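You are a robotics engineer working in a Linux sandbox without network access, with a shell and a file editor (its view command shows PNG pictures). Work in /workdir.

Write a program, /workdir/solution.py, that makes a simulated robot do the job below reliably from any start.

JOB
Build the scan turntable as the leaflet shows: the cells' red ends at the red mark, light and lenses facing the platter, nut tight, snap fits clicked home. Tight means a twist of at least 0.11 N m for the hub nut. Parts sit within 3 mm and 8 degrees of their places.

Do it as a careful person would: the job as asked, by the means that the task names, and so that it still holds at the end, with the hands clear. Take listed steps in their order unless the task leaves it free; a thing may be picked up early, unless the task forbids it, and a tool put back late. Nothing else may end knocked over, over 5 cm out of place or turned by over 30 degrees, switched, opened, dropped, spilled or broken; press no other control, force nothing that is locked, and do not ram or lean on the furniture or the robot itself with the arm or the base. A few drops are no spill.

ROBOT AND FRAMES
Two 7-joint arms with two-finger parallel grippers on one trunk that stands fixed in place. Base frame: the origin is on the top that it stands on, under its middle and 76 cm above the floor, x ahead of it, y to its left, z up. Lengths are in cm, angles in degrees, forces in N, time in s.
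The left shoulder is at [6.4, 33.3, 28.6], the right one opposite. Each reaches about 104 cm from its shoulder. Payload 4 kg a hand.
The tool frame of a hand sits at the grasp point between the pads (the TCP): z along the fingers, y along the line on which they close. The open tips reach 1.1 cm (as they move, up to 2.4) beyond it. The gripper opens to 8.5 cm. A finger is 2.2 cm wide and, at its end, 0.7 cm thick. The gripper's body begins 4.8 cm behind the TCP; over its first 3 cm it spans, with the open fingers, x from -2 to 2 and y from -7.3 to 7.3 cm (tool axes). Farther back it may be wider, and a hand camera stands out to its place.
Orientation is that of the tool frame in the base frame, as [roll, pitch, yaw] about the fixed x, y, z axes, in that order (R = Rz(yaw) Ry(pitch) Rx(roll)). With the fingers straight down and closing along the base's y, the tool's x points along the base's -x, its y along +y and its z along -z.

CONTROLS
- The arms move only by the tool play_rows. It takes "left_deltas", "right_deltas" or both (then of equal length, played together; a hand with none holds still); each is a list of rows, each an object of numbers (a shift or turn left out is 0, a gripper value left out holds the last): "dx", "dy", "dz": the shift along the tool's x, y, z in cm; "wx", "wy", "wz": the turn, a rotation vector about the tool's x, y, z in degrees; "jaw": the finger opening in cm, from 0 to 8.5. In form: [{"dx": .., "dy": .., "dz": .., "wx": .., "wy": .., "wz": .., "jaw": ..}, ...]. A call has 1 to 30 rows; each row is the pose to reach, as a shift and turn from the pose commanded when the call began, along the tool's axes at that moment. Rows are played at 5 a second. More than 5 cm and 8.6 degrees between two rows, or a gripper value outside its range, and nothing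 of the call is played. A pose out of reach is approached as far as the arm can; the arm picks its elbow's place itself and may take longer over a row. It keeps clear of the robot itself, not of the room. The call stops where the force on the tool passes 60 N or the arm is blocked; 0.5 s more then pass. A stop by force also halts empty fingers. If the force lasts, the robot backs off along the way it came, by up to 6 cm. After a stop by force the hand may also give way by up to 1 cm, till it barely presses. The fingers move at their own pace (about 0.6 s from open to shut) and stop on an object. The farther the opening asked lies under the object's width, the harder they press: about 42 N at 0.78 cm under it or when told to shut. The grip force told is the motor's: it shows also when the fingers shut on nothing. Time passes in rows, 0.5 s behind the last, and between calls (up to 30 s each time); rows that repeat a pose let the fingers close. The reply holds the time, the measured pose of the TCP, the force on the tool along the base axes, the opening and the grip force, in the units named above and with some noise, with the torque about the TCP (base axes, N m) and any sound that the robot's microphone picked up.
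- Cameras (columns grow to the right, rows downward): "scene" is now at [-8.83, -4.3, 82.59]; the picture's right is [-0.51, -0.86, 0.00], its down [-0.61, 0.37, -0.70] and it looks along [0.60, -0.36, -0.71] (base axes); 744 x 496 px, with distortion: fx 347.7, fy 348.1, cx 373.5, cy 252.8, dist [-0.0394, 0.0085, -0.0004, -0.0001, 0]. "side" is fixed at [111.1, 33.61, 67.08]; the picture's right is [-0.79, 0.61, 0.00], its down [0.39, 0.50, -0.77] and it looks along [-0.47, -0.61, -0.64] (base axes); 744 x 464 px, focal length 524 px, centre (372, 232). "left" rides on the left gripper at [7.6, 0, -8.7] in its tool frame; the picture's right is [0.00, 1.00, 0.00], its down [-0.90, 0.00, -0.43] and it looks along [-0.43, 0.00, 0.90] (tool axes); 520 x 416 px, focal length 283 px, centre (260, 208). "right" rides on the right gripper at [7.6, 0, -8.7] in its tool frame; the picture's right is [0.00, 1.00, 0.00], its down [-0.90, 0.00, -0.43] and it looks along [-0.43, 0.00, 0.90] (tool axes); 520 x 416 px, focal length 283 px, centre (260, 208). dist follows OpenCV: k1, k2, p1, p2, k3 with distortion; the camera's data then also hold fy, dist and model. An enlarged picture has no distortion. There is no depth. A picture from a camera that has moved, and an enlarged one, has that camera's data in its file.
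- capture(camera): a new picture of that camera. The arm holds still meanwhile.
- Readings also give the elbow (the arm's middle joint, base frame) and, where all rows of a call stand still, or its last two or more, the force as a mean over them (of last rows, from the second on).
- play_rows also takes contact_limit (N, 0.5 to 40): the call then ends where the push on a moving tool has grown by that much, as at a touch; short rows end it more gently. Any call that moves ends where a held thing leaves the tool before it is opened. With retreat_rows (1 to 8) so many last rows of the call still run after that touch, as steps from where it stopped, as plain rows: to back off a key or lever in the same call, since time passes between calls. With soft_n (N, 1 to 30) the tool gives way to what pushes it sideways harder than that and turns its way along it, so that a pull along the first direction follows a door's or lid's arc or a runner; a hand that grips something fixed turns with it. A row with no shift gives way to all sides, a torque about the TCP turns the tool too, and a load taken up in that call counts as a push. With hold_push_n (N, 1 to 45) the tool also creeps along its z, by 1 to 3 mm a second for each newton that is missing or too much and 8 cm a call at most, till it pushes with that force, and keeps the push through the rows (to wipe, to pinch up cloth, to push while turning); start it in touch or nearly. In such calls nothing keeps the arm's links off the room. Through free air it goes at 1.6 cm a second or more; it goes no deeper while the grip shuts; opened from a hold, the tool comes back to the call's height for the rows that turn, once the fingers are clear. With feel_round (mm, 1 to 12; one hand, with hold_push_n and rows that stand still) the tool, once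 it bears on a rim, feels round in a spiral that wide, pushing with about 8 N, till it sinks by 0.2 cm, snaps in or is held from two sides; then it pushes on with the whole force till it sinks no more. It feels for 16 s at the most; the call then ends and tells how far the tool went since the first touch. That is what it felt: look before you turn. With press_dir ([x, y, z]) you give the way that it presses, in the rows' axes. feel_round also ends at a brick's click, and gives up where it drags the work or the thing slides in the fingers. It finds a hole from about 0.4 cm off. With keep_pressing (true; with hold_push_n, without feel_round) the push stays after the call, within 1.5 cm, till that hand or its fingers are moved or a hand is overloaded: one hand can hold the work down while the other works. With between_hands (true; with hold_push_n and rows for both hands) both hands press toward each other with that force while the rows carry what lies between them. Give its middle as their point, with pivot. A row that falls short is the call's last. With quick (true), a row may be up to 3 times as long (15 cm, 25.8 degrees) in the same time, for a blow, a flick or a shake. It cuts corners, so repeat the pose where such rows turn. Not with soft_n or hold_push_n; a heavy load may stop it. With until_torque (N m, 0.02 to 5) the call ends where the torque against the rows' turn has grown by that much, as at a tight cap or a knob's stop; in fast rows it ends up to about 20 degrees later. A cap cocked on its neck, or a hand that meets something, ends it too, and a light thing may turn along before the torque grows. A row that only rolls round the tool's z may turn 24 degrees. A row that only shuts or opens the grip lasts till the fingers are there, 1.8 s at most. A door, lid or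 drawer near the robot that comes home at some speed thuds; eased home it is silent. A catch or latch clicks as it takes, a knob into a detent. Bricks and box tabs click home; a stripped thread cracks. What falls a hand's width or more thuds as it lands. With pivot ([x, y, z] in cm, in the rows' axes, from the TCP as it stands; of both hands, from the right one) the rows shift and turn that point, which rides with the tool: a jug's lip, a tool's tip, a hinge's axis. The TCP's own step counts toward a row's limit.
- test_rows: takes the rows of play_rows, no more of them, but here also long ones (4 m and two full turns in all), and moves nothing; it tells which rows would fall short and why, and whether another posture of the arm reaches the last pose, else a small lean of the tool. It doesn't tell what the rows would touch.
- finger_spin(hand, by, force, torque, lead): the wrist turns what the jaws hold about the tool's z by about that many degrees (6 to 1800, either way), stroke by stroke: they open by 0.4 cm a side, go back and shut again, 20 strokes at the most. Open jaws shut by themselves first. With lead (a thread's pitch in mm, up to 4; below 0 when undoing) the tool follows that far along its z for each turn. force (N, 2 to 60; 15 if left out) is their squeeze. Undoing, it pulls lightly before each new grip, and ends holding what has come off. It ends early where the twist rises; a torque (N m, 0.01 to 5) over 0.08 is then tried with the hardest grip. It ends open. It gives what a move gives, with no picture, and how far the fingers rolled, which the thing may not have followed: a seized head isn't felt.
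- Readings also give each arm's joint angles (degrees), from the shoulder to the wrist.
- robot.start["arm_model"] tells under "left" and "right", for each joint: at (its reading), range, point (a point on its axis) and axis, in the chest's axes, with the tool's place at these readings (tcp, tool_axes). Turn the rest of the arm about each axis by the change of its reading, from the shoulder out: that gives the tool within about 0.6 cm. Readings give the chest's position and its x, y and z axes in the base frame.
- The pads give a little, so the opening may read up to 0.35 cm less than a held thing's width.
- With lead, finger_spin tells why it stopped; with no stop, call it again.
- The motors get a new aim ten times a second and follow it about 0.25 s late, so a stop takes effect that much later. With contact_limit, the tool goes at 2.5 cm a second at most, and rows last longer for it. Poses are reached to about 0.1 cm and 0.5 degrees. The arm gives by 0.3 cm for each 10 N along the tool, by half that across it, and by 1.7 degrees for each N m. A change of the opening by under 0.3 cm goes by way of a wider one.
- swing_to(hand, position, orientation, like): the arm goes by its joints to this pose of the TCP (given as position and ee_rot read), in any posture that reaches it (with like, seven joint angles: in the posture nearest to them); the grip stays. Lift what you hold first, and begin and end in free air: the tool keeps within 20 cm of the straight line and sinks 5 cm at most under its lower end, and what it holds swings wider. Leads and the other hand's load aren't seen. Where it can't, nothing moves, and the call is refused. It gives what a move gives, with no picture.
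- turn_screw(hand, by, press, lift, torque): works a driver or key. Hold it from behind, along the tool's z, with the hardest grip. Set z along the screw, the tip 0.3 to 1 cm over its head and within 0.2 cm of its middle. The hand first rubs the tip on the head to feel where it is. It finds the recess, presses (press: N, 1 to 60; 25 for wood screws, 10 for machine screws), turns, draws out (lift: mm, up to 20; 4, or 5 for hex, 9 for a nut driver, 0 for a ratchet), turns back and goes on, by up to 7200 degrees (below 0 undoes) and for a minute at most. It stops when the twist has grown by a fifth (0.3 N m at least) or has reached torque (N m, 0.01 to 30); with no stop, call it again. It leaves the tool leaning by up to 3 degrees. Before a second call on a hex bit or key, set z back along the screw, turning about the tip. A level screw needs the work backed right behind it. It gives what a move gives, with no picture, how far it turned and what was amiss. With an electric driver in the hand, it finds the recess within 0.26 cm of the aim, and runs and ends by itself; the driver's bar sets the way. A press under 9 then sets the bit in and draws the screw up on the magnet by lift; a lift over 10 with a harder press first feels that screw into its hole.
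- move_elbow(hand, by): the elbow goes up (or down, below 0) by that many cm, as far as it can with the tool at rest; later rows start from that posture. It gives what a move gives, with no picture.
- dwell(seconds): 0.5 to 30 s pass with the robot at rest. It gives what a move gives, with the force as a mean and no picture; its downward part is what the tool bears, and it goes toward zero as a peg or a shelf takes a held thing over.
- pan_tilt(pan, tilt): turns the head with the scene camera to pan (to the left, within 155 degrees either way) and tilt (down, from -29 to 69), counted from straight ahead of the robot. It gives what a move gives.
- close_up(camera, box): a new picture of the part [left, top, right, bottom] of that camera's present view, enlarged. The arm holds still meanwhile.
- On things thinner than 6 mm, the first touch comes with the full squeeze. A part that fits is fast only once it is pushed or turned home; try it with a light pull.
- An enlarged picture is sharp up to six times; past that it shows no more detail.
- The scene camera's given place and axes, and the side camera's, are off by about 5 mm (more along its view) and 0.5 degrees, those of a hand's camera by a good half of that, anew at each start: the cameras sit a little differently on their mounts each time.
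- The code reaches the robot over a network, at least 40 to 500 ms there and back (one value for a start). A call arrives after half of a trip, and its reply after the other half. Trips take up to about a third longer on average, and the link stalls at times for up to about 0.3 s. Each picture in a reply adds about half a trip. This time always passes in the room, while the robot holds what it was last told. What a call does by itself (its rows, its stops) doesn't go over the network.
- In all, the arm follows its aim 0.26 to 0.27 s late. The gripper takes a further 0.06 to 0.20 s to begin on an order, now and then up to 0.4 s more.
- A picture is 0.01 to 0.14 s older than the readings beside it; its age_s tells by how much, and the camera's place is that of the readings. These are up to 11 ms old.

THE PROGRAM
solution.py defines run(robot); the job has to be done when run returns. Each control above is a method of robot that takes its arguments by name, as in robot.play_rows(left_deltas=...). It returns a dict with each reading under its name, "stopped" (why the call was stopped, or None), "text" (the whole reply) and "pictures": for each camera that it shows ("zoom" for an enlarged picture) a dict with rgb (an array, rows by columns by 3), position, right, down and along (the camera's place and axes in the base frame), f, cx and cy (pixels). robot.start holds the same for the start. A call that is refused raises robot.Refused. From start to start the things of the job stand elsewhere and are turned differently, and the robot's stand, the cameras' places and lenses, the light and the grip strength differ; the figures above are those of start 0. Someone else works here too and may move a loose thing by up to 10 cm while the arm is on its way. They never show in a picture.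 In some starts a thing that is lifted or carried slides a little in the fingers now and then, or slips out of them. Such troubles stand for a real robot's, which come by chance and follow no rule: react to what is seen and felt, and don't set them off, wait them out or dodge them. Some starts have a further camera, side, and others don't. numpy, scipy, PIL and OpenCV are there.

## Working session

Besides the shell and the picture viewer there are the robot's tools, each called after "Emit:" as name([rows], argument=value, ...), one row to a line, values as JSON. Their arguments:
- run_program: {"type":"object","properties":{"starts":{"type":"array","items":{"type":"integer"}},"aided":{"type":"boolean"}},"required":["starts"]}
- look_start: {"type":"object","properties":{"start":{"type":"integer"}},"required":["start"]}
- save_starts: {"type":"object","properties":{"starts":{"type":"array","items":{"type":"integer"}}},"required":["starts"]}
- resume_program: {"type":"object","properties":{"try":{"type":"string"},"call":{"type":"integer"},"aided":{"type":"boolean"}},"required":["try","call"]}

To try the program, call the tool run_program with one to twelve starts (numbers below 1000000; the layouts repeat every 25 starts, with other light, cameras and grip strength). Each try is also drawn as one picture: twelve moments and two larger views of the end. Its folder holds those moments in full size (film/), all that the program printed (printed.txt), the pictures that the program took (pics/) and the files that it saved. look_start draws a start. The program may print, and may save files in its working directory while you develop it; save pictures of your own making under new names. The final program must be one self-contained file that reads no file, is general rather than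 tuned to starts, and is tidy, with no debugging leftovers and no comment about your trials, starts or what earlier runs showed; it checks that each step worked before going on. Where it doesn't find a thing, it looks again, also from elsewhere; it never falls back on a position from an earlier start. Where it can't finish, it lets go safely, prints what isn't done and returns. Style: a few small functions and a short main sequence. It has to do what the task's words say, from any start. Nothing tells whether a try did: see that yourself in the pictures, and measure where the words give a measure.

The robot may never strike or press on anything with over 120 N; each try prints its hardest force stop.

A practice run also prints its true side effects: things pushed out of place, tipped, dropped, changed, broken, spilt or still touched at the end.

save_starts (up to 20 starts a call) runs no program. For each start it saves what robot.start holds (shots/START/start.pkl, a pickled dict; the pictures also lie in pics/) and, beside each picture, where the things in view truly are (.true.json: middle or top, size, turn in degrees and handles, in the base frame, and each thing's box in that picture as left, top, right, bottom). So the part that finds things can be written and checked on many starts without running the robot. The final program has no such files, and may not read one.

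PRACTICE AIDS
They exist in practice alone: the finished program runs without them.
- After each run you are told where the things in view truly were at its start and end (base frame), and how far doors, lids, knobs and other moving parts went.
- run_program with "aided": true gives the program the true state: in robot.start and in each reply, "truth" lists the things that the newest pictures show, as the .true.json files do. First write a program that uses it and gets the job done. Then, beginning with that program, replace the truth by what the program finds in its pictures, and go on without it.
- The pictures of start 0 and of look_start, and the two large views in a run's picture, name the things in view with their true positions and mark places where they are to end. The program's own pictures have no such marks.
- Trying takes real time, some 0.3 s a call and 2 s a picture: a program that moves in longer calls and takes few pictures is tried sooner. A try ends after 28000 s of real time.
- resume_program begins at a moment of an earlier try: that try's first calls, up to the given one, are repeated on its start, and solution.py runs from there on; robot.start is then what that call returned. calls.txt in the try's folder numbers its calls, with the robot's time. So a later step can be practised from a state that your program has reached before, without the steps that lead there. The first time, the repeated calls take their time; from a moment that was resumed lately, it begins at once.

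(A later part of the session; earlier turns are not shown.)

```bash
cd /workdir && cat lib.py && cat mos.py && cat tab.py && cat dimfit.py
```

```text
import numpy as np, pickle
from scipy.spatial.transform import Rotation as Rot
def rpy(r): return Rot.from_euler('xyz', r, degrees=True).as_matrix()
def to_rpy(R): return Rot.from_matrix(R).as_euler('xyz', degrees=True)
def rv(v): return Rot.from_rotvec(np.asarray(v,float), degrees=True).as_matrix()
def to_rv(R): return Rot.from_matrix(R).as_rotvec(degrees=True)
def Rz(a): return rv([0,0,a])
DOWN=np.diag([-1.,1.,-1.])
def down(yaw): return Rz(yaw)@DOWN
CAM_P=np.array([7.6,0,-8.7]); CAM_A=np.array([-0.43,0,0.903])
class Arm:
    def __init__(s,robot,hand):
        s.robot=robot; s.hand=hand; s.last=robot.start
    @property
    def p(s): return np.array(s.last[s.hand+'_position'])
    @property
    def R(s): return rpy(s.last[s.hand+'_ee_rot'])
    @property
    def F(s): return np.array(s.last[s.hand+'_force'])
    @property
    def w(s): return s.last[s.hand+'_gripper_width']
    def rows(s,rows,**k):
        s.last=s.robot.play_rows(**{s.hand+'_deltas':rows},**k); return s.last
    def go(s,p,R=None,jaw=None,step=3.0,turn=7.0,**k):
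        p=np.asarray(p,float)
        while True:
            R1=s.R if R is None else R
            d=s.R.T@(p-s.p); w=to_rv(s.R.T@R1)
            n=max(1,int(np.ceil(max(np.linalg.norm(d)/step,np.linalg.norm(w)/turn))))
            rows=[]
            for i in range(1,min(n,30)+1):
                r=dict(zip(['dx','dy','dz','wx','wy','wz'],map(float,np.r_[d,w]*i/n)))
                if jaw is not None: r['jaw']=jaw
                rows.append(r)
            out=s.rows(rows,**k)
            if n<=30 or out['stopped']: return out
    def swing(s,p,R,**k):
        s.last=s.robot.swing_to(hand=s.hand,position=[float(x) for x in p],orientation=[float(x) for x in to_rpy(R)],**k); return s.last
def look_pose(cam,target,up=(0,0,1)):
    a=np.asarray(target,float)-cam; a/=np.linalg.norm(a)
    r=np.cross(a,up); r/=np.linalg.norm(r); d=np.cross(a,r)
    C=np.c_[r,d,a]; Ct=np.c_[[0,1,0],[-.903,0,-.43],[-.43,0,.903]]
    R=C@Ct.T
    U,_,V=np.linalg.svd(R); R=U@V
    return np.asarray(cam)-R@CAM_P,R
def fk(model,chest,q,links=False):
    R=np.eye(3); t=np.zeros(3); pts=[];axs=[]
    for a,p,ax,qq in zip(model['at'],model['point'],model['axis'],q):
        p=np.array(p); ax=np.array(ax)/np.linalg.norm(ax)
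        pts.append(R@p+t+chest); axs.append(R@ax)
        Ri=rv(ax*(qq-a)); t=t+R@(p-Ri@p); R=R@Ri
    P=R@np.array(model['tcp'])+t+chest; RR=R@np.array(model['tool_axes']).T
    return (P,RR,np.array(pts),np.array(axs)) if links else (P,RR)
def ik(model,chest,q0,p,R,it=200):
    q=np.array(q0,float); lo,hi=np.array(model['range']).T
    for _ in range(it):
        P,RR,pts,axs=fk(model,chest,q,True)
        e=np.r_[p-P,20*np.radians(to_rv(R@RR.T))]
        if np.linalg.norm(e)<1e-2: return q,0
        J=np.c_[np.cross(axs,P-pts),20*axs].T
        e=e*min(1,5/np.linalg.norm(e))
        q=np.clip(q+np.degrees(J.T@np.linalg.solve(J@J.T+np.eye(6),e)),lo,hi)
    return q,np.linalg.norm(e)
def project(pic,P):
    d=np.asarray(P,float)-pic['position']
    z=d@pic['along']
    return np.stack([pic['cx']+pic['f']*(d@pic['right'])/z,pic['cy']+pic['f']*(d@pic['down'])/z],-1)
def view_pose(target,yaw,elev,dist,lead=14):
    """camera sees target from direction yaw (looking toward yaw), elevation; target lies lead deg above the optical axis"""
    R=down(yaw)@rv([0,-((90-elev)-(25.5-lead)),0])
    a=np.array([np.cos(np.radians(yaw))*np.cos(np.radians(elev)),np.sin(np.radians(yaw))*np.cos(np.radians(elev)),-np.sin(np.radians(elev))])
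    cam=np.asarray(target)-a*dist
    return cam-R@CAM_P,R
def zoom(A,target,half):
    cam=A.p+A.R@CAM_P
    pic=dict(position=cam,right=A.R@[0,1,0],down=A.R@[-.903,0,-.43],along=A.R@[-.43,0,.903],f=283,cx=260,cy=208)
    u,v=project(pic,target); h=283*half/((target-cam)@pic['along'])
    b=[max(0,u-h),max(0,v-h*.8),min(520,u+h),min(416,v+h*.8)]
    r=A.robot.close_up(camera=A.hand,box=[int(round(x)) for x in b])
    z=r['pictures']['zoom']; z['tcp']=A.p; z['R']=A.R; z['hand']=A.hand; z['reply']={k:v for k,v in r.items() if k!='pictures'}
    return z
def goyaw(A,p,R):
    """move, unwinding the wrist through yaw 170"""
    def yaw(R): return (np.degrees(np.arctan2(-R[0,1],R[1,1]))+10)%360-10
    y0,y1=yaw(A.R),yaw(R)
    if abs(y0-y1)>120: A.go((A.p+p)/2,down((y0+y1)/2))
    return A.go(p,R)
import numpy as np, cv2
from PIL import Image
def mosaic(ims,cols,path,scale=1.0,labels=None):
    ims=[np.ascontiguousarray(i[...,:3] if i.ndim==3 else np.dstack([i]*3)) for i in ims]
    if scale!=1: ims=[cv2.resize(i,None,fx=scale,fy=scale,interpolation=cv2.INTER_AREA if scale<1 else cv2.INTER_CUBIC) for i in ims]
    h=max(i.shape[0] for i in ims); w=max(i.shape[1] for i in ims)
    rows=(len(ims)+cols-1)//cols
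    M=np.zeros((rows*h,cols*w,3),np.uint8)
    for k,i in enumerate(ims):
        y,x=k//cols*h,k%cols*w
        M[y:y+i.shape[0],x:x+i.shape[1]]=i
        if labels: cv2.putText(M,str(labels[k]),(x+3,y+14),cv2.FONT_HERSHEY_SIMPLEX,.45,(255,0,255),1,cv2.LINE_AA)
    Image.fromarray(M).save(path)
import json,glob,pickle,collections,os
T=collections.defaultdict(list)
for s in range(25):
    d=pickle.load(open(f'shots/{s}/start.pkl','rb'))
    print(s,d['left_position'],d['right_position'],d['chest position'],d['head pan, tilt'],list(d['pictures']),d['pictures']['scene']['position'], d['pictures']['left']['f'],d['pictures']['right']['f'],d['pictures']['scene']['f'])
    seen={}
    for f in glob.glob(f'shots/{s}/pics/*.true.json'):
        for t in json.load(open(f))['things']:
            seen[(t['name'],tuple(t['centre']))]=t
    for k,t in seen.items(): T[t['name']].append((s,t['centre'],t['yaw'],t['tilt'],t['size'],t['foot_top_z']))
for n,l in T.items():
    print(n)
    for x in l: print('  ',*x)
from geo import *
def dimfit(build,dims,free,views,T0,dof=(0,1,5),mount=None,fitmount=False,reaches=(.3,.2,.12,.08,.05,.05),gap=.2,verbose=True,prior=.3):
    """views: list of views (all see the pose T0) or list of (view, index into T0 list)"""
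    dims=dict(dims); M0=Model(build(**dims),gap)
    if not isinstance(T0,list): T0=[T0]; views=[(v,0) for v in views]
    nd=len(dof); x=np.zeros(len(free)+nd*len(T0)+6); x0=np.array([dims[k] for k in free])
    def unpack(x):
        d=dict(dims); d.update(zip(free,x0+x[:len(free)])); Ts=[]
        for k,T in enumerate(T0):
            e=np.zeros(6); e[list(dof)]=x[len(free)+k*nd:len(free)+(k+1)*nd]; Ts.append(T@pose(e[:3],e[3:]*5))
        C=pose(x[-6:-3],x[-3:]*2)
        return d,Ts,C
    cache={}
    def model(d):
        key=tuple(d.values())
        if key not in cache: cache[key]=Model(build(**d),like=M0)
        return cache[key]
    def setup(x):
        d,Ts,C=unpack(x)
        if fitmount:
            for v,_ in views: v.T=v.given@C
        return model(d),Ts
    for reach in reaches:
        M,Ts=setup(x); m=[match(v,M,Ts[k],reach) for v,k in views]
        def res(x):
            M,Ts=setup(x)
            return np.concatenate([((v.project(apply(Ts[k],M.P[i]))-uv)*n).sum(1)/v.f*np.linalg.norm(Ts[k][:3,3]-v.T[:3,3]) for (v,k),(i,n,uv,g) in zip(views,m)])
        g=np.concatenate([a[3] for a in m]); r=res(x)
        J=np.array([(res(x+e*1e-3)-r)/1e-3 for e in np.eye(len(x))]).T
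        dx=np.zeros(len(x))
        for _ in range(5):
            w=np.minimum(g/.06,1)**2/(1+((r+J@dx)/(reach*.4))**2)**2
            dx=-np.linalg.solve(J.T@(J*w[:,None])+np.eye(len(x))*prior,J.T@(w*r))
        x=x+dx; r=res(x)
        if verbose: print(reach,len(r),'med',np.round(np.median(abs(r[g>.05])),4),end='; ')
    M,Ts=setup(x); d,Ts,C=unpack(x)
    if verbose: print('\n',{k:round(float(d[k]),3) for k in free})
    return d,M,Ts,C
```

View /workdir/start0/pics/000_scene.png

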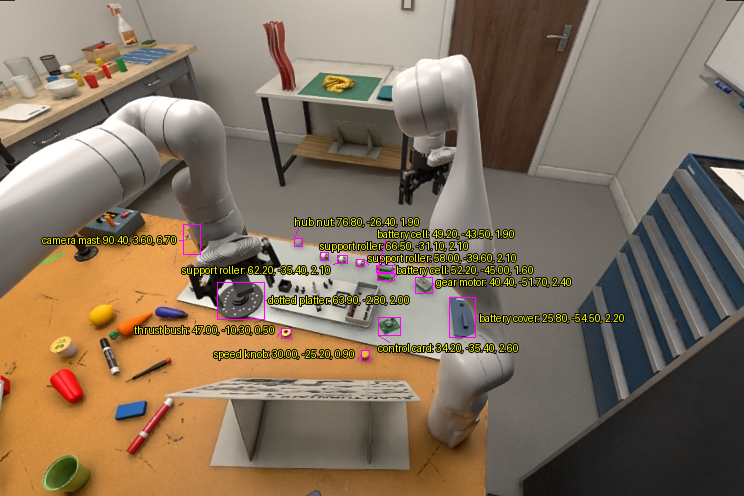

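View /workdir/start0/pics/000_side.png

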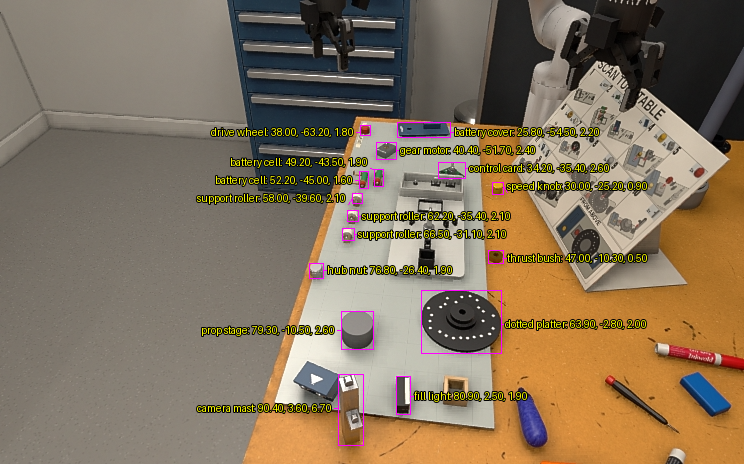

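```bash
cd /workdir && cat t2.py t4.py t5.py solution.py; ls shots/1 shots/1/pics; cat shots/1/pics/*scene.true.json | head -c 2500; ls runs/*
```

```text
from dimfit import *; import pickle; from mos import *
np.set_printoptions(precision=3,suppress=True,linewidth=200)
o=pickle.load(open('runs/008_start1/base.pkl','rb'))
V=[View(z) for z in o]
def build(px0,px1,py,pt,bx0,bx1,by,bh,bw,fx,fa,fb,fh,fw,sx,sa,sh,sw,cd,ch,sd,s1,td,s2,r0,r1,ft,fo,fi,fz,fl,pinx,pindx,piny,pd,ph,pd2,ph2,cy0,cy1,cdx,ct,co,ci,cz,cl,cxm):
    S=[box((px0,px1),2*py,(-pt,0))]
    S+=frame((bx0,bx1),2*by,(0,bh),bw)+frame((fx-fa/2,fx+fa/2),fb,(0,fh),fw)+frame((sx-sa/2,sx+sa/2),sa,(0,sh),sw)
    S+=[cyl(cd,(0,ch)),cyl(sd,(ch,s1)),cyl(td,(s1,s2))]
    for a in (0,120,240):
        for r in (r0,r1):
            S+=moved([box(ft,(-fo,-fi),(0,fz)),box(ft,(fi,fo),(0,fz)),box(ft,2*fo,(0,fl))],pose(turn=[0,0,a])@pose([r,0,0]))
    for k in (-1,1):
        S+=[cyl(pd,(0,ph),at=(pinx+k*pindx,piny),n=12),cyl(pd2,(ph,ph2),at=(pinx+k*pindx,piny),n=12)]
        for y in (cy0,cy1):
            S+=moved([box(ct,(-co,-ci),(0,cz)),box(ct,(ci,co),(0,cz)),box(ct,2*co,(0,cl))],pose([cxm+k*cdx,y,0]))
    return S
dims=dict(px0=-18,px1=12.4,py=7.1,pt=.7,bx0=-17.5,bx1=-11.1,by=6.5,bh=2.4,bw=.2,fx=-7.8,fa=3.9,fb=5.1,fh=.6,fw=.3,sx=9.7,sa=2.8,sh=2.6,sw=.35,cd=2.2,ch=1.6,sd=1.0,s1=5,td=.6,s2=6.1,r0=3.9,r1=5.9,ft=.6,fo=.65,fi=.35,fz=1.8,fl=.8,pinx=-14.3,pindx=1.8,piny=-3.5,pd=1.0,ph=.5,pd2=.4,ph2=1.3,cy0=.85,cy1=4.15,cdx=1.8,ct=.5,co=1.05,ci=.8,cz=1.3,cl=.4,cxm=-14.3)
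B=pose([53.33,-22.28,2.1],[0,0,45]); dims=pickle.load(open('basefit.pkl','rb'))[0]; dims['cl']=.1; dims['pt']=1.2
import sys
if len(sys.argv)>1:
  for v in V:
    T=np.eye(4); T[:3,:3]=v.pic['R']; T[:3,3]=v.pic['tcp']; v.given=v.T=T@MOUNT
d,M,Ts,C=dimfit(build,dims,[],V,B,dof=(0,1,2,5),fitmount=True,reaches=(.35,.3,.2,.15))
for v in V: v.given0=v.given; v.given=v.T
C0=C
d,M,Ts,C=dimfit(build,dims,[k for k in dims if k not in ('pt','cl')],V,Ts[0],dof=(0,1,2,5),fitmount=True,reaches=(.2,.15,.15,.12,.1,.08,.06,.05,.04,.04),prior=5); C=C0@C
print(Ts[0],rotvec(Ts[0]),C[:3,3],rotvec(C))
if len(sys.argv)==1: pickle.dump((d,Ts[0],C),open('basefit2.pkl','wb'))
for k in range(7):
    _,_,T2,_=dimfit(build,d,[],V[4*k:4*k+4],Ts[0],dof=(0,1,2,5),reaches=(.1,.06,.04),verbose=False)
    E=inv(Ts[0])@T2[0]; print(k,E[:3,3],rotvec(E))
mosaic([draw(V[i],M,Ts[0],1.5) for i in (5,7,21,22)],2,'pics/m.png')
from dimfit import *; import pickle; from mos import *
np.set_printoptions(precision=3,suppress=True,linewidth=200)
o=pickle.load(open('runs/009_start2/parts.pkl','rb')); o.update(pickle.load(open('runs/010_start2/parts.pkl','rb')))
def mk(z,C=np.eye(4)):
    v=View(z); T=np.eye(4); T[:3,:3]=z['R']; T[:3,3]=z['tcp']; v.given=v.T=T@MOUNT@C; return v
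def cover(a,b,z0,z1,hy,hd,ry,ra,rb,rz):
    return [box(a,b,(z1-.25,z1)),cyl(hd,mark(z1),at=(0,hy)),box(ra,(ry-rb/2,ry+rb/2),(z1,rz))]
d=dict(a=6.4,b=13,z0=.6,z1=.9,hy=-3.6,hd=1.2,ry=2,ra=1.2,rb=4.4,rz=2.5)
V=[mk(z) for z in o['battery cover']]
T=pose([34.1,-47.1,.9],[0,0,-113])
d,M,Ts,C=dimfit(cover,d,[k for k in d if k not in('z0',)],V,T,fitmount=True,reaches=(.5,.4,.3,.2,.15,.1,.06,.04),prior=2); print(Ts[0][:3,3],rotvec(Ts[0]),C[:3,3],rotvec(C))
ims=[draw(v,M,Ts[0]) for v in V[:2]]
def go(name,build,d,T,fixed=(),sel=slice(None),dof=(0,1,5),show=(0,1)):
    V=[mk(z,C) for z in o[name][sel] if 'R' in z]
    _,M,Ts,_=dimfit(build,d,[],V,T,dof=dof,reaches=(.4,.3,.2),gap=.12,verbose=False)
    d,M,Ts,_=dimfit(build,d,[k for k in d if k not in fixed],V,Ts[0],dof=dof,reaches=(.25,.2,.15,.1,.08,.06,.04,.04),prior=2,gap=.12,verbose=False); print(name,{k:round(float(v),2) for k,v in d.items()},Ts[0][:3,3],rotvec(Ts[0]))
    ims.extend(draw(V[i],M,Ts[0]) for i in show)
def card(a,b,t,pa,pz,cd,cz,sd,sz,hx,hd,chx,chy,ca,cb,gx,gy):
    return [box(a,b,(0,t)),box(pa,pa,(t,pz)),cyl(cd,(pz,cz)),cyl(sd,(cz,sz))]+[s for k in(-1,1) for s in [cyl(hd,mark(t),at=(k*hx,0)),box((k*chx-ca/2,k*chx+ca/2),(chy-cb/2,chy+cb/2),(t,t+.1)),box((k*gx-.22,k*gx+.22),(gy-.13,gy+.13),(t,t+.08))]]
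go('control card',card,dict(a=5,b=4,t=.16,pa=1.5,pz=1.5,cd=.8,cz=2.1,sd=.55,sz=3.3,hx=1.8,hd=.55,chx=1.65,chy=1.2,ca=1.,cb=.6,gx=1.8,gy=-1.1),pose([25.5,-52.8,.9],[0,0,95]))
go('gear motor',lambda a,b,h,rd,rz,sd,sz:[box(a,b,(0,h)),cyl(rd,(h,rz)),cyl(sd,(rz,sz))],dict(a=3.2,b=4.4,h=1.8,rd=1.1,rz=1.9,sd=.5,sz=3.),pose([37.9,-60.1,.9],[0,0,162]))
go('drive wheel',lambda d,h,d2,h2:[cyl(d,(0,h)),cyl(d,(h,h2),top=d2)],dict(d=2.4,h=1.3,d2=1.8,h2=1.7),pose([37.8,-37.9,.9]),dof=(0,1),show=(1,))
go('speed knob',lambda d,h,d2,h1,h2:[cyl(d,(0,h)),cyl(d,(h,h1)),cyl(d,(h1,h2),top=d2)],dict(d=2.2,h=1.15,d2=1.9,h1=1.6,h2=1.8),pose([27.3,-34.1,.9]),dof=(0,1),show=(2,))
go('hub nut',lambda d,h,d2,h1,h2:[cyl(d,(0,h)),cyl(d,(h,h1)),cyl(d,(h1,h2),top=d2)],dict(d=2.4,h=1.25,d2=2.0,h1=1.7,h2=1.9),pose([71.3,-17.7,.9]),dof=(0,1),sel=slice(0,2),show=(1,))
go('prop stage',lambda d,h:[cyl(d,(0,h))],dict(d=5,h=3.4),pose([81.5,-19.8,.9]),dof=(0,1),show=(1,))
go('dotted platter',lambda d,h,d1,h1,d2,h2,hd:[cyl(d,(0,h),n=48),cyl(d1,(h,h1)),cyl(d2,(h1,h2)),cyl(hd,mark(h2))],dict(d=13,h=.6,d1=5,h1=1.3,d2=3.9,h2=2.2,hd=1.1),pose([68.9,-4.6,.9]),dof=(0,1),show=(2,))
X=pose(turn=[0,90,0])
go('support roller',lambda d,w,ad,al:moved([cyl(d,(-w/2,w/2)),cyl(ad,(-al/2,al/2))],X),dict(d=2.2,w=1.2,ad=.6,al=2.8),pose([58,-39.6,2.1],[0,0,45]),dof=(0,1,2,5),sel=slice(0,8,2),show=(1,))
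go('battery cell',lambda d,l,r,nl:moved([cyl(d,(-l,r)),cyl(d,(r,nl)),cyl(.55,(nl,2.5))],X),dict(d=1.4,l=2.5,r=1.3,nl=2.4),pose([52.7,-47.1,1.9],[0,0,45]),dof=(0,1,2,5),sel=slice(0,8,2),show=(0,))
go('thrust bush',lambda d,h,hd:[cyl(d,(-h/2,h/2)),cyl(hd,mark(h/2))],dict(d=2.6,h=1.,hd=1.1),pose([65.3,-39.5,1.1],[23,23,0]),dof=(0,1,2,3,4),show=(0,))
go('fill light',lambda x0,x1,b,h,s0,s1,sb,lb,l0,l1:[box((x0,x1),b,(0,h)),box((s0,s1),sb,mark(h)),box((x0-.1,x0),lb,(l0,l1))],dict(x0=-.85,x1=.95,b=4.8,h=2,s0=-.8,s1=-.3,sb=4.2,lb=4.3,l0=.25,l1=1.75),pose([83.8,2.7,.9],[0,0,9]),show=(0,3))
def mast(a,h,sa,sh,bx,bw,b0,b1,sx):
    return [box(a,a,(0,h)),box(sa,sa,(h,h+sh)),box((bx,-a/2),bw,(b0,b1)),box((sx-sa/2,sx+sa/2),sa,(b1,b1+sh))]
go('camera mast',mast,dict(a=2,h=12.6,sa=.85,sh=.8,bx=-3.6,bw=1.6,b0=7.9,b1=8.4,sx=-2.3),pose([59.3,3.7,0],[0,0,-179])@pose([1.3,0,0]),show=(0,2,3))
mosaic(ims,5,'pics/m.png',.75)
pickle.dump(C,open('C2.pkl','wb'))
from dimfit import *; import pickle; from mos import *
np.set_printoptions(precision=2,suppress=True,linewidth=200)
o=pickle.load(open('runs/010_start2/parts.pkl','rb')); C=pickle.load(open('C2.pkl','rb'))
def mk(z):
    v=View(z)
    if 'R' in z:
        T=np.eye(4); T[:3,:3]=z['R']; T[:3,3]=z['tcp']; v.given=v.T=T@MOUNT@C
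    return v
V=[mk(z) for z in o['camera']]
def tri(obs):
    A=np.zeros((3,3));b=np.zeros(3)
    for i,(u,v) in obs:
        d=unit(V[i].rays([(u-390*i)/.75,(v-1248)/.75])); M=np.eye(3)-np.outer(d,d); A+=M; b+=M@V[i].T[:3,3]
    return np.linalg.solve(A,b)
a=tri([(0,(129,1361)),(1,(461,1438)),(2,(912,1385)),(3,(1368,1343))]); b=tri([(0,(292,1413)),(1,(659,1391)),(2,(1057,1437)),(3,(1438,1463))])
c=tri([(0,(220,1493)),(1,(658,1468)),(2,(973,1476)),(3,(1318,1473))]); d=tri([(0,(62,1444)),(1,(474,1505)),(2,(832,1428)),(3,(1237,1354))])
e=tri([(0,(107,1273)),(1,(444,1342))]); f=tri([(0,(261,1325)),(1,(635,1296))]); g=tri([(0,(67,1325)),(2,(862,1303))])
yaw=np.degrees(np.arctan2(*(a+b-c-d)[[1,0]])); T=pose(np.r_[((f+g)/2)[:2],0],[0,0,yaw]); print(yaw,T[:3,3])
for p in (a,b,c,d,e,f,g): print(apply(inv(T),p))
for obs in ([(0,(151,1418)),(1,(525,1460)),(2,(921,1425))],[(0,(211,1437)),(1,(597,1443)),(2,(975,1443))],[(0,(156,1458)),(1,(563,1478)),(2,(919,1450))],[(0,(112,1297)),(1,(448,1368))],[(0,(72,1347)),(2,(862,1320))]): print(apply(inv(T),tri(obs)))
def cam(a,b,h0,h,xf,xb,t0,t1,tw):
    lo=box(a,b,(h0,h0+1)).lower; up=box((xf,xb),b,(0,h)).upper
    tri=lambda z:[(t0,0,z),(t1,-tw,z),(t1,tw,z)]
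    return [box(a,b,(0,h0)),Solid(lo,up),Solid(tri(h),tri(h+.01))]
d=dict(a=2.6,b=5.6,h0=1.1,h=3.7,xf=-2.4,xb=1.3,t0=-1.6,t1=.2,tw=1)
_,M,Ts,_=dimfit(cam,d,[],V[:4],T,reaches=(.4,.3,.2),gap=.12)
d,M,Ts,_=dimfit(cam,d,list(d),V[:4],Ts[0],reaches=(.4,.3,.2,.15,.1,.08,.06,.04,.04),prior=2,gap=.12); print(Ts[0][:3,3],rotvec(Ts[0]))
ims=[draw(v,M,Ts[0]) for v in V[:4]]
V=[mk(z) for z in o['camera mast']]
def mast(a,h,sa,s1,sb,sh,bx,bw,b0,b1,sx):
    stud=lambda x,z:[box((x-sa/2,x+sa/2),sa,(z,z+s1)),Solid(box((x-sa/2,x+sa/2),sa,(0,z+s1)).upper,box((x-sb/2,x+sb/2),sb,(0,z+sh)).upper)]
    return [box(a,a,(0,h)),box((bx,-a/2),bw,(b0,b1))]+stud(0,h)+stud(sx,b1)
d=dict(a=2,h=12.5,sa=1.,s1=.65,sb=.7,sh=.9,bx=-3.6,bw=1.4,b0=7.7,b1=8.3,sx=-2.4)
W=[V[0],V[2],V[3]]
d,M,Ts,_=dimfit(mast,d,list(d),W,pose([58.039,3.69,0],[0,0,-178.85]),reaches=(.1,.08,.06,.04,.04),prior=2,gap=.1); print(Ts[0][:3,3],rotvec(Ts[0]))
for v in W[:]:
    im=draw(v,M,Ts[0],3); u,w=(v.project(apply(Ts[0],[-1,0,10.5]))*3).astype(int); u=min(max(u-260,0),1040); w=min(max(w-208,0),832); ims.append(im[w:w+416,u:u+520])
mosaic(ims,4,'pics/m.png',.8)
import sys; sys.path.insert(0,'/workdir')
from lib import *
np.set_printoptions(precision=2,suppress=True,linewidth=200)
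def run(robot):
    L=Arm(robot,'left'); A=Arm(robot,'right')
    L.go([40,40,40])
    p,R=np.array([50,-25,16.]),down(135)
    A.go(p,R)
    cmd=np.zeros(3)
    def show(n): print(n,R.T@(A.p-p)-cmd,to_rv(R.T@A.R),A.last['right_joint angles'])
    show('first')
    for k in range(4): A.rows([{}]); show('zero')
    for d,n,rows in [([.05,0,0],8,1),([-.05,0,0],8,1),([0,0,.4],5,2),([0,0,-.4],5,2),([0,0,.4],5,2),([0,0,-2],1,10),([0,0,2],1,10),([0,0,-2],1,10),([0,0,2],1,10)]:
        for k in range(n):
            cmd+=d; A.rows([dict(dx=d[0]*(i+1)/rows,dy=d[1]*(i+1)/rows,dz=d[2]*(i+1)/rows) for i in range(rows)]); show(d)
shots/1:
pics
start.pkl

shots/1/pics:
000_left.json
000_left.png
000_left.true.json
000_right.json
000_right.png
000_right.true.json
000_scene.json
000_scene.png
000_scene.true.json
000_side.json
000_side.png
000_side.true.json
{"time_s": 0.0, "things": [{"name": "control card", "centre": [37.9, -60.4, 2.6], "size": [5.0, 4.0, 3.3], "yaw": 121.0, "tilt": 0, "foot_top_z": [0.9, 4.2], "box": [508, 260, 521, 275]}, {"name": "support roller", "centre": [58.0, -39.6, 2.1], "size": [2.8, 2.2, 2.2], "yaw": 45.0, "tilt": 11, "foot_top_z": [0.9, 3.4], "box": [430, 226, 437, 233]}, {"name": "support roller", "centre": [62.2, -35.4, 2.1], "size": [2.8, 2.2, 2.2], "yaw": 45.0, "tilt": 11, "foot_top_z": [0.9, 3.4], "box": [414, 220, 421, 227]}, {"name": "support roller", "centre": [66.5, -31.1, 2.1], "size": [2.8, 2.2, 2.2], "yaw": 45.0, "tilt": 11, "foot_top_z": [0.9, 3.4], "box": [398, 214, 406, 220]}, {"name": "thrust bush", "centre": [61.4, -29.6, 1.4], "size": [2.6, 2.6, 1.0], "yaw": 144.0, "tilt": 0, "foot_top_z": [0.9, 1.9], "box": [397, 226, 406, 233]}, {"name": "dotted platter", "centre": [68.3, -4.0, 2.0], "size": [13.0, 13.0, 2.2], "yaw": 22.0, "tilt": 0, "foot_top_z":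 [0.9, 3.1], "box": [307, 216, 343, 244]}, {"name": "gear motor", "centre": [39.0, -50.8, 2.4], "size": [3.2, 4.4, 3.0], "yaw": -91.0, "tilt": 0, "foot_top_z": [0.9, 3.9], "box": [481, 260, 497, 276]}, {"name": "drive wheel", "centre": [21.1, -51.4, 1.8], "size": [2.4, 2.4, 1.7], "yaw": 24.0, "tilt": 0, "foot_top_z": [0.9, 2.6], "box": [514, 314, 525, 322]}, {"name": "battery cell", "centre": [47.9, -52.1, 1.6], "size": [5.0, 1.4, 1.4], "yaw": -85.0, "tilt": 11, "foot_top_z": [0.8, 2.4], "box": [472, 243, 487, 250]}, {"name": "battery cell", "centre": [49.2, -43.5, 1.9], "size": [5.0, 1.4, 1.4], "yaw": 45.0, "tilt": 11, "foot_top_z": [1.1, 2.7], "box": [447, 243, 462, 253]}, {"name": "battery cover", "centre": [33.4, -24.8, 1.9], "size": [6.4, 13.0, 2.5], "yaw": 138.0, "tilt": 13, "foot_top_z": [-0.1, 3.9], "box": [391, 283, 441, 322]}, {"name": "speed knob", "centre": [30.0, -35.6, 1.8], "size": [2.2, 2.2, 1.8], "yaw": 69.0, "tilt": 0, "foot_top_z": [0.9, 2.7], "box": [451, 299, 459, 309]}, {"name": "hub nut", "centre": [73.5, -19.6, 1.9], "size": [2.4, 2.4, 1.9], "yaw": -63.0, "tilt": 0, "foot_top_z": [0.9, 2.8]}, {"name": "prop stage", "centre": [81.7, -19.9, 2.6], "size": [5.0, 5.0, 3.4], "yaw": 156.0, "tilt": 0, "foot_top_z": [0.9, 4.3], "box": [361, 185, 368, 200]}, {"name": "camera mast", "centre": [73.1, 9.6, 7.6], "size": [4.6, 2.0, 13.4], "yaw": 76.0, "tilt": 0, "foot_top_z": [0.9, 14.3], "box": [267, 198, 285, 229]}, {"name": "fill light", "centre": [83.3, -6.0, 1.9], "size": [1.9, 4.8, 2.0], "yaw": -37.0, runs/002_start1:
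pics

runs/004_start1:
calls.txt
film
film.png
pics
printed.txt
solution.py

runs/005_start1:
calls.txt
film
film.png
pics
printed.txt
solution.py

runs/006_start1:
calls.txt
film
film.png
pics
printed.txt
solution.py

runs/007_start1:
calls.txt
film
film.png
l1.png
l2.png
pics
printed.txt
solution.py

runs/008_start1:
base.pkl
calls.txt
film
film.png
pics
printed.txt
solution.py

runs/009_start2:
calls.txt
film
film.png
parts.pkl
pics
printed.txt
solution.py

runs/010_start2:
calls.txt
film
film.png
parts.pkl
pics
printed.txt
solution.py

runs/011_start1:
calls.txt
film
film.png
pics
printed.txt
solution.py

runs/012_start1:
calls.txt
film
film.png
pics
printed.txt
solution.py
```

```bash
cd /workdir && cat > tab2.py <<'E'
import json,glob,pickle,collections,numpy as np
def truth(s):
    seen={}
    for f in glob.glob(f'/workdir/shots/{s}/pics/*.true.json'):
        for t in json.load(open(f))['things']:
            seen[(t['name'],tuple(t['centre']))]=t
    return list(seen.values())
def base_of(s):
    r=[t for t in truth(s) if t['name']=='support roller']
    P=np.array([t['centre'][:2] for t in r]); yaw=r[0]['yaw']
    a=np.radians(yaw); R=np.array([[np.cos(a),-np.sin(a)],[np.sin(a),np.cos(a)]])
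    return len(r),P.mean(0)-R@np.array([-3.05,-15.5]),yaw,R
if __name__=='__main__':
    T=collections.defaultdict(list)
    for s in range(25):
        n,o,yaw,R=base_of(s); d=pickle.load(open(f'shots/{s}/start.pkl','rb'))
        print(s,n,o.round(1),yaw,'L',np.round(d['left_position']),'R',np.round(d['right_position']),d['head pan, tilt'], 'shoulders in base', ((np.array([6.4,33.3])-o)@R).round(),((np.array([6.4,-33.3])-o)@R).round())
        for t in truth(s):
            q=(np.array(t['centre'][:2])-o)@R
            T[t['name']].append(f"{s}:({q[0]:.0f},{q[1]:.0f})"+(f"t{t['tilt']}" if t['tilt']>2 and t['name'][:3] not in('sup',) and 'cell' not in t['name'] else ''))
    for n,l in T.items():
        if 'roller' not in n: print(n,' '.join(l))
E
python3 tab2.py
```

```text
0 3 [ 53.4 -22.2] 45.0 L [37. -5. 33.] R [ 52. -57.  26.] [-31.0, 45.3] shoulders in base [ 6. 73.] [-41.  25.]
1 3 [ 53.4 -22.2] 45.0 L [37. -4. 34.] R [ 50. -54.  26.] [-13.9, 51.8] shoulders in base [ 6. 73.] [-41.  25.]
2 3 [ 53.4 -22.2] 45.0 L [37. -6. 33.] R [ 40. -50.  31.] [-21.0, 51.0] shoulders in base [ 6. 73.] [-41.  25.]
3 3 [ 49.9 -25.8] 45.0 L [46. -2. 36.] R [ 35. -52.  36.] [-33.1, 48.9] shoulders in base [11. 73.] [-36.  25.]
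4 3 [ 53.4 -22.2] 45.0 L [54. -5. 28.] R [ 42. -56.  32.] [-26.4, 55.3] shoulders in base [ 6. 73.] [-41.  25.]
5 3 [ 49.9 -32.9] 45.0 L [46. -2. 36.] R [ 40. -48.  34.] [-34.8, 53.6] shoulders in base [16. 78.] [-31.  30.]
6 3 [43.4 39.3] 135.0 L [42. 63. 32.] R [37.  6. 26.] [49.8, 64.5] shoulders in base [22. 30.] [-25.  78.]
7 3 [ 53.4 -22.2] 45.0 L [46. -1. 36.] R [ 44. -46.  26.] [-28.7, 53.2] shoulders in base [ 6. 73.] [-41.  25.]
8 3 [43.4 39.3] 135.0 L [39. 46. 35.] R [38.  3. 31.] [45.6, 46.9] shoulders in base [22. 30.] [-25.  78.]
9 3 [ 49.9 -25.8] 45.0 L [46. -0. 36.] R [ 39. -49.  30.] [-31.9, 64.7] shoulders in base [11. 73.] [-36.  25.]
10 3 [ 53.4 -22.2] 45.0 L [46. -0. 36.] R [ 42. -47.  31.] [-20.7, 53.2] shoulders in base [ 6. 73.] [-41.  25.]
11 3 [ 53.4 -22.2] 45.0 L [54. -8. 33.] R [ 47. -49.  25.] [-16.5, 58.4] shoulders in base [ 6. 73.] [-41.  25.]
12 3 [43.4 39.3] 135.0 L [43. 62. 25.] R [37.  6. 23.] [30.0, 52.2] shoulders in base [22. 30.] [-25.  78.]
13 3 [ 53.4 -22.2] 45.0 L [37. -4. 27.] R [ 39. -53.  35.] [-13.1, 55.4] shoulders in base [ 6. 73.] [-41.  25.]
14 3 [ 53.4 -22.2] 45.0 L [45. -7. 36.] R [ 38. -53.  36.] [-21.9, 55.1] shoulders in base [ 6. 73.] [-41.  25.]
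15 3 [ 53.4 -22.2] 45.0 L [37. -3. 27.] R [ 40. -49.  31.] [-20.1, 49.9] shoulders in base [ 6. 73.] [-41.  25.]
16 3 [43.5 39.3] 135.0 L [37. 55. 36.] R [46.  1. 25.] [37.2, 60.4] shoulders in base [22. 30.] [-25.  78.]
17 3 [ 53.4 -22.2] 45.0 L [46. -2. 36.] R [ 43. -46.  26.] [-19.4, 51.4] shoulders in base [ 6. 73.] [-41.  25.]
18 3 [ 53.4 -22.2] 45.0 L [37. -7. 36.] R [ 39. -45.  35.] [-35.2, 52.6] shoulders in base [ 6. 73.] [-41.  25.]
19 3 [ 53.4 -22.2] 45.0 L [37. -7. 34.] R [ 36. -47.  36.] [-20.9, 50.9] shoulders in base [ 6. 73.] [-41.  25.]
20 3 [ 53.4 -22.2] 45.0 L [37. -4. 35.] R [ 42. -65.  27.] [-23.3, 50.3] shoulders in base [ 6. 73.] [-41.  25.]
21 3 [43.4 39.3] 135.0 L [37. 51. 33.] R [37.  6. 34.] [24.7, 52.2] shoulders in base [22. 30.] [-25.  78.]
22 3 [43.4 39.3] 135.0 L [46. 58. 27.] R [38.  0. 33.] [28.9, 54.9] shoulders in base [22. 30.] [-25.  78.]
23 3 [ 46.4 -22.3] 45.0 L [37. -3. 34.] R [ 47. -53.  26.] [-21.8, 55.2] shoulders in base [11. 68.] [-36.  20.]
24 3 [ 53.4 -22.2] 45.0 L [46. -4. 36.] R [ 43. -62.  28.] [-21.3, 53.1] shoulders in base [ 6. 73.] [-41.  25.]
control card 0:(-23,4) 1:(-38,-16) 2:(-41,-2) 3:(-45,-16) 4:(-23,-3) 5:(-44,-3) 6:(-36,-15) 7:(-32,-14) 8:(-43,-10) 9:(-36,-18) 10:(-43,-12) 11:(-26,-15) 12:(-44,-16) 13:(-38,-7) 14:(-36,-18) 15:(-26,-1) 16:(-40,-16) 17:(-23,7) 18:(-45,-4) 19:(-41,3) 20:(-25,-10) 21:(-47,-5)t13 22:(-43,-10) 23:(-46,-7) 24:(-46,-10)
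thrust bush 0:(4,13) 1:(0,-11) 2:(-4,-21)t33 3:(-0,-21)t30 4:(20,-9) 5:(17,-8) 6:(19,-8) 7:(9,-21)t30 8:(-3,-20)t37 9:(18,14) 10:(7,16) 11:(18,19) 12:(25,-14) 13:(9,-12) 14:(0,-10) 15:(16,14) 16:(33,-14) 17:(-9,10) 18:(13,16) 19:(10,-20) 20:(5,10) 21:(11,15) 22:(13,-20) 23:(14,11)t40 24:(21,-21)t28
dotted platter 0:(21,6) 1:(23,2) 2:(23,2) 3:(23,-1) 4:(23,9) 5:(23,2) 6:(23,2) 7:(24,-3) 8:(23,2) 9:(23,2) 10:(24,1) 11:(21,-1) 12:(22,9) 13:(23,2) 14:(22,5) 15:(23,2) 16:(21,7) 17:(23,2) 18:(23,2) 19:(24,3) 20:(24,3) 21:(23,2) 22:(22,-1) 23:(23,2) 24:(23,2)
gear motor 0:(-30,-12) 1:(-30,-10) 2:(-38,-16) 3:(-41,-9) 4:(-47,-3)t19 5:(-26,1) 6:(-45,-19) 7:(-17,12)t16 8:(-45,-2) 9:(-27,-18) 10:(-23,6) 11:(-17,13)t13 12:(-29,-14) 13:(-27,12)t16 14:(-42,-0) 15:(-34,1) 16:(-45,-1) 17:(-22,-1) 18:(-31,-17) 19:(-42,-9) 20:(-48,-8)t13 21:(-36,-8) 22:(-25,10) 23:(-28,-18) 24:(-32,-10)
drive wheel 0:(-40,-18) 1:(-43,2) 2:(-22,-0) 3:(-24,10) 4:(-39,-5) 5:(-43,-17) 6:(-7,-21)t27 7:(-22,1) 8:(-33,-21)t32 9:(-44,1) 10:(-34,-4) 11:(-10,-20) 12:(-23,-4) 13:(-13,-10) 14:(-16,13) 15:(-27,8) 16:(-34,-8) 17:(-8,-20) 18:(-36,-5) 19:(-31,10) 20:(-30,8) 21:(-16,12)t34 22:(-39,-19) 23:(-8,-21)t34 24:(-27,9)
battery cell 0:(-17,-15) 0:(-18,-12) 1:(-25,-17) 1:(-18,-12) 2:(-18,-17) 2:(-18,-12) 3:(-8,-20) 3:(-16,-14) 4:(-14,-19) 4:(-11,-12) 5:(-18,-17) 5:(-18,-12) 6:(-29,-20) 6:(-14,-14) 7:(-18,-17) 7:(-18,-12) 8:(-18,-17) 8:(-18,-12) 9:(-18,-15) 9:(-11,-11) 10:(-9,-20) 10:(-18,-12) 11:(-18,-17) 11:(-18,-12) 12:(-17,-19) 12:(-18,-12) 13:(-11,-20) 13:(-18,-12) 14:(-24,-18) 14:(-27,-7) 15:(-14,-18) 15:(-17,-10) 16:(-18,-17) 16:(-16,-12) 17:(-18,-17) 17:(-18,-12) 18:(-17,-19) 18:(-24,-14) 19:(-12,-15) 19:(-18,-12) 20:(-18,-17) 20:(-14,-11) 21:(-28,-17) 21:(-26,-11) 22:(-26,-16) 22:(-13,-11) 23:(-18,-17) 23:(-18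,-12) 24:(-23,-18) 24:(-18,-12)
battery cover 0:(-42,-3) 1:(-16,12)t13 2:(-31,-4) 3:(-33,7) 4:(-27,9) 5:(-26,12)t7 6:(-27,3) 7:(-34,4) 8:(-23,-1) 9:(-33,11) 10:(-36,8) 11:(-38,6) 12:(-37,3) 13:(-38,8) 14:(-31,9) 15:(-40,-11) 16:(-34,8) 17:(-37,4) 18:(-32,6) 19:(-33,0) 20:(-37,1) 21:(-38,8) 22:(-44,3) 23:(-28,5) 24:(-37,7)
speed knob 0:(-19,14) 1:(-26,7) 2:(-27,10) 3:(-22,-16) 4:(-34,-16) 5:(-38,-21)t31 6:(-37,4) 7:(-45,-11) 8:(-18,11) 9:(-25,-1) 10:(-48,-7)t90 11:(-4,-10) 12:(-33,10) 13:(-23,6) 14:(-49,-13) 15:(-23,-8) 16:(-11,-10) 17:(-24,-19) 18:(-13,14) 19:(-26,6) 20:(-37,8) 21:(-16,-19) 22:(-3,-19) 23:(-10,10) 24:(-45,-19)
hub nut 0:(14,-19) 1:(16,-12) 2:(16,-9) 3:(16,-12) 4:(17,-14) 5:(13,-14) 6:(15,-16) 7:(12,-10) 8:(14,-12) 9:(12,-10) 10:(14,-15) 11:(11,-11) 12:(15,-7) 13:(17,-12) 14:(17,-11) 15:(17,-10) 16:(13,-10) 17:(9,-12) 18:(18,-8) 19:(17,-18) 20:(9,-11) 21:(11,-14) 22:(12,-14) 23:(16,-18) 24:(17,-12)
prop stage 0:(27,-10) 1:(22,-18) 2:(22,-18) 3:(21,-18) 4:(25,-15) 5:(22,-18) 6:(14,16) 7:(4,16) 8:(22,-10) 9:(28,18) 10:(26,-13) 11:(23,-18) 12:(3,11) 13:(47,-13) 14:(42,-16)t12 15:(23,-18) 16:(41,-19)t13 17:(26,-15) 18:(18,-15) 19:(35,-19) 20:(24,-11) 21:(30,-19) 22:(27,-16) 23:(16,-12) 24:(14,16)
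camera mast 0:(44,-8) 1:(36,9) 2:(23,14) 3:(28,17) 4:(26,-3) 5:(47,-10) 6:(27,17) 7:(44,-4) 8:(48,0)t90 9:(34,8) 10:(37,2) 11:(11,15) 12:(10,19) 13:(18,15) 14:(48,2) 15:(39,-0) 16:(34,9) 17:(48,4)t90 18:(0,17) 19:(16,-10) 20:(9,17) 21:(20,-9) 22:(26,19) 23:(44,1) 24:(21,21)
fill light 0:(37,-2) 1:(33,-10) 2:(39,-4) 3:(39,-8) 4:(37,-9) 5:(41,-11)t16 6:(29,-11) 7:(35,-6) 8:(44,-9) 9:(32,-2) 10:(45,0) 11:(39,-4) 12:(39,7) 13:(37,-5) 14:(35,-6) 15:(46,-13) 16:(41,-7)t14 17:(32,-10) 18:(39,-3) 19:(44,-9) 20:(35,-6) 21:(35,-5) 22:(35,-5) 23:(43,-16) 24:(39,-11)
```

```bash
cd /workdir && python3 - <<'E'
import pickle,json
d=pickle.load(open('shots/18/start.pkl','rb'))
print([k for k in d]); 
for s in ('left','right'):
    for k,v in d['arm_model'][s].items(): print(s,k,v)
print(d['text'][:900] if 'text' in d else '')
from tab2 import *
for t in truth(18): print(t['name'],t['centre'],t['yaw'],t['tilt'])
E
cat runs/012_start1/calls.txt | head -5; cat runs/011_start1/printed.txt | head -30
```

```text
['stopped', 'text', 't', 'left_position', 'left_ee_rot', 'left_force', 'left_wrist_torque', 'left_gripper_width', 'left_finger_force', 'left_joint angles', 'left_elbow', 'right_position', 'right_ee_rot', 'right_force', 'right_wrist_torque', 'right_gripper_width', 'right_finger_force', 'right_joint angles', 'right_elbow', 'chest position', 'chest axes', 'head pan, tilt', 'pictures', 'arm_model']
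left at [52.47, 27.36, 0.24, 60.93, -0.11, 91.71, 127.75]
left range [[-175.0, 175.0], [-126.0, 126.0], [-175.0, 175.0], [2.0, 145.0], [-175.0, 175.0], [-117.0, 117.0], [-175.0, 175.0]]
left point [[6.0, 33.0, -12.83], [6.43, 33.33, 0.0], [12.82, 26.05, 18.69], [18.21, 17.99, 37.37], [30.46, 1.12, 37.99], [36.92, -7.26, 38.31], [36.91, -7.27, 21.56]]
left axis [[0.0, 0.0, -1.0], [0.793, 0.6092, 0.0], [0.28, -0.3645, 0.8881], [0.7907, 0.6122, 0.0019], [0.6118, -0.7904, 0.0299], [0.7908, 0.6121, 0.0], [0.0, 0.0, -1.0]]
left slides [False, False, False, False, False, False, False]
left tcp [36.91, -7.27, 7.36]
left tool_axes [[-1.0, 0.0002, 0.0], [0.0002, 1.0, 0.0], [0.0, 0.0, -1.0]]
right at [30.35, 8.25, 59.58, 94.24, -7.2, 81.59, -149.99]
right range [[-175.0, 175.0], [-126.0, 126.0], [-175.0, 175.0], [2.0, 145.0], [-175.0, 175.0], [-117.0, 117.0], [-175.0, 175.0]]
right point [[6.0, -33.0, -12.83], [6.27, -33.46, 0.0], [9.2, -32.49, 20.82], [12.11, -30.41, 41.56], [30.27, -40.17, 38.45], [39.36, -45.4, 36.91], [39.38, -45.39, 20.16]]
right axis [[0.0, 0.0, 1.0], [-0.5053, 0.863, 0.0], [-0.1239, -0.0725, -0.9896], [0.4806, 0.8682, -0.1238], [-0.8566, 0.495, 0.1457], [0.5003, 0.8659, 0.0001], [-0.0006, 0.0002, 1.0]]
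right slides [False, False, False, False, False, False, False]
right tcp [39.38, -45.39, 5.96]
right tool_axes [[-1.0, 0.0002, -0.0006], [0.0002, 1.0, -0.0002], [0.0006, -0.0002, -1.0]]
t: 0.0
left_position: [36.91, -7.28, 35.92]
left_ee_rot: [180.0, 0.0, -180.0]
left_force: [0.1, 0.4, 0.4]
left_wrist_torque: [-0.01, 0.01, -0.01]
left_gripper_width: 8.54
left_finger_force: 0.1
left_joint angles: [52.5, 27.4, 0.2, 60.9, -0.1, 91.7, 127.8]
left_elbow: [18.02, 17.89, 66.32]
right_position: [39.39, -45.4, 34.52]
right_ee_rot: [-180.0, 0.0, 180.0]
right_force: [0.8, -0.2, 0.4]
right_wrist_torque: [0.02, 0.02, 0.06]
right_gripper_width: 8.49
right_finger_force: 0.1
right_joint angles: [30.3, 8.3, 59.6, 94.2, -7.2, 81.6, -150.0]
right_elbow: [12.02, -30.4, 70.16]
chest position: [0.0, -0.0, 28.57]
chest axes: [[1.0, -0.0002, 0.0], [0.0002, 1.0, 0.0], [0.0, 0.0, 1.0]]
head pan, tilt: [-35.2, 52.6]
control card [24.7, -56.6, 2.6] 91.0 0
support roller [58.0, -39.6, 2.1] 45.0 11
support roller [62.2, -35.4, 2.1] 45.0 11
support roller [66.5, -31.1, 2.1] 45.0 11
thrust bush [51.6, -1.6, 0.5] 148.0 0
dotted platter [68.9, -4.6, 2.0] 45.0 0
gear motor [44.0, -56.4, 2.4] -164.0 0
drive wheel [31.5, -51.9, 1.8] 101.0 0
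battery cell [54.4, -47.8, 1.6] -33.0 11
battery cell [46.3, -49.0, 1.6] 128.0 9
battery cover [26.5, -40.5, 2.2] 134.0 0
speed knob [34.1, -21.7, 0.9] -157.0 0
hub nut [71.4, -15.0, 1.9] 51.0 0
prop stage [77.0, -20.5, 2.6] -130.0 0
camera mast [41.8, -10.1, 6.7] -29.0 0
fill light [82.7, 3.1, 1.9] 18.0 0
1 5.2 s play_rows
2 9.7 s play_rows
3 10.5 s play_rows
4 11.3 s play_rows
5 12.1 s play_rows
first [-0.02   0.09   0.1   -0.212 -0.071  0.2  ] 9.7
 dwell [-0.03   0.05   0.09  -0.141  0.    -0.   ] [-0.6  0.  -0.4]
 dwell [-0.03   0.05   0.09  -0.141  0.    -0.   ] [ 0.  -0.2 -0.3]
 again [ 0.06  -0.1   -0.14  -0.141  0.    -0.1  ]
 again [-0.07   0.03  -0.02   0.353 -0.071 -0.101]
 again [-0.05   0.04   0.01  -0.141  0.    -0.   ]
 again [ 0.04   0.01  -0.01  -0.141  0.    -0.1  ]
 down [ 0.15   0.05  -0.01   0.212 -0.07   0.2  ]
 down [-0.12   0.    -0.02   0.141  0.     0.2  ]
 down [ 0.02   0.05   0.    -0.212  0.071 -0.1  ]
 down [-0.01  -0.06   0.08  -0.141  0.    -0.1  ]
first [-0.03 -0.05  0.   -0.   -0.    0.3 ] 20.7
 dwell [-0.01 -0.06  0.01  0.    0.    0.1 ] [ 0.1 -0.2 -0.6]
 dwell [-0.01 -0.06  0.01  0.    0.    0.1 ] [ 0.4 -0.4 -0.4]
 again [0.   0.06 0.02 0.   0.   0.2 ]
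 again [-0.02 -0.06  0.13  0.    0.   -0.4 ]
 again [ 0.08  0.04 -0.08 -0.   -0.    0.2 ]
 again [-0.08 -0.13 -0.12 -0.   -0.    0.1 ]
 down [ 0.05  0.01  0.09 -0.   -0.    0.1 ]
 down [ 0.01   0.03  -0.07  -0.034  0.094 -0.4  ]
 down [ 0.01   0.03  -0.11   0.06   0.128  0.1  ]
 down [-0.06   0.06   0.    -0.034  0.094  0.1  ]
first [ 0.08  -0.01   0.23   0.383 -0.337 -0.   ] 34.0
 dwell [ 0.1   -0.04   0.27   0.246 -0.373 -0.001] [-0.5  0.2  0.7]
 dwell [ 0.11  -0.04   0.27   0.246 -0.373 -0.001] [-0.2  0.3  0.7]
 again [-0.09   0.03  -0.03  -0.123  0.187 -0.   ]
 again [ 0.02   0.    -0.09  -0.073  0.273 -0.   ]
 again [ 0.01   0.     0.12   0.333 -0.423 -0.001]
 again [ 0.01   0.    -0.02  -0.073  0.273 -0.   ]
 down [ 0.   -0.11  0.12 -0.15 -0.26  0.  ]
```

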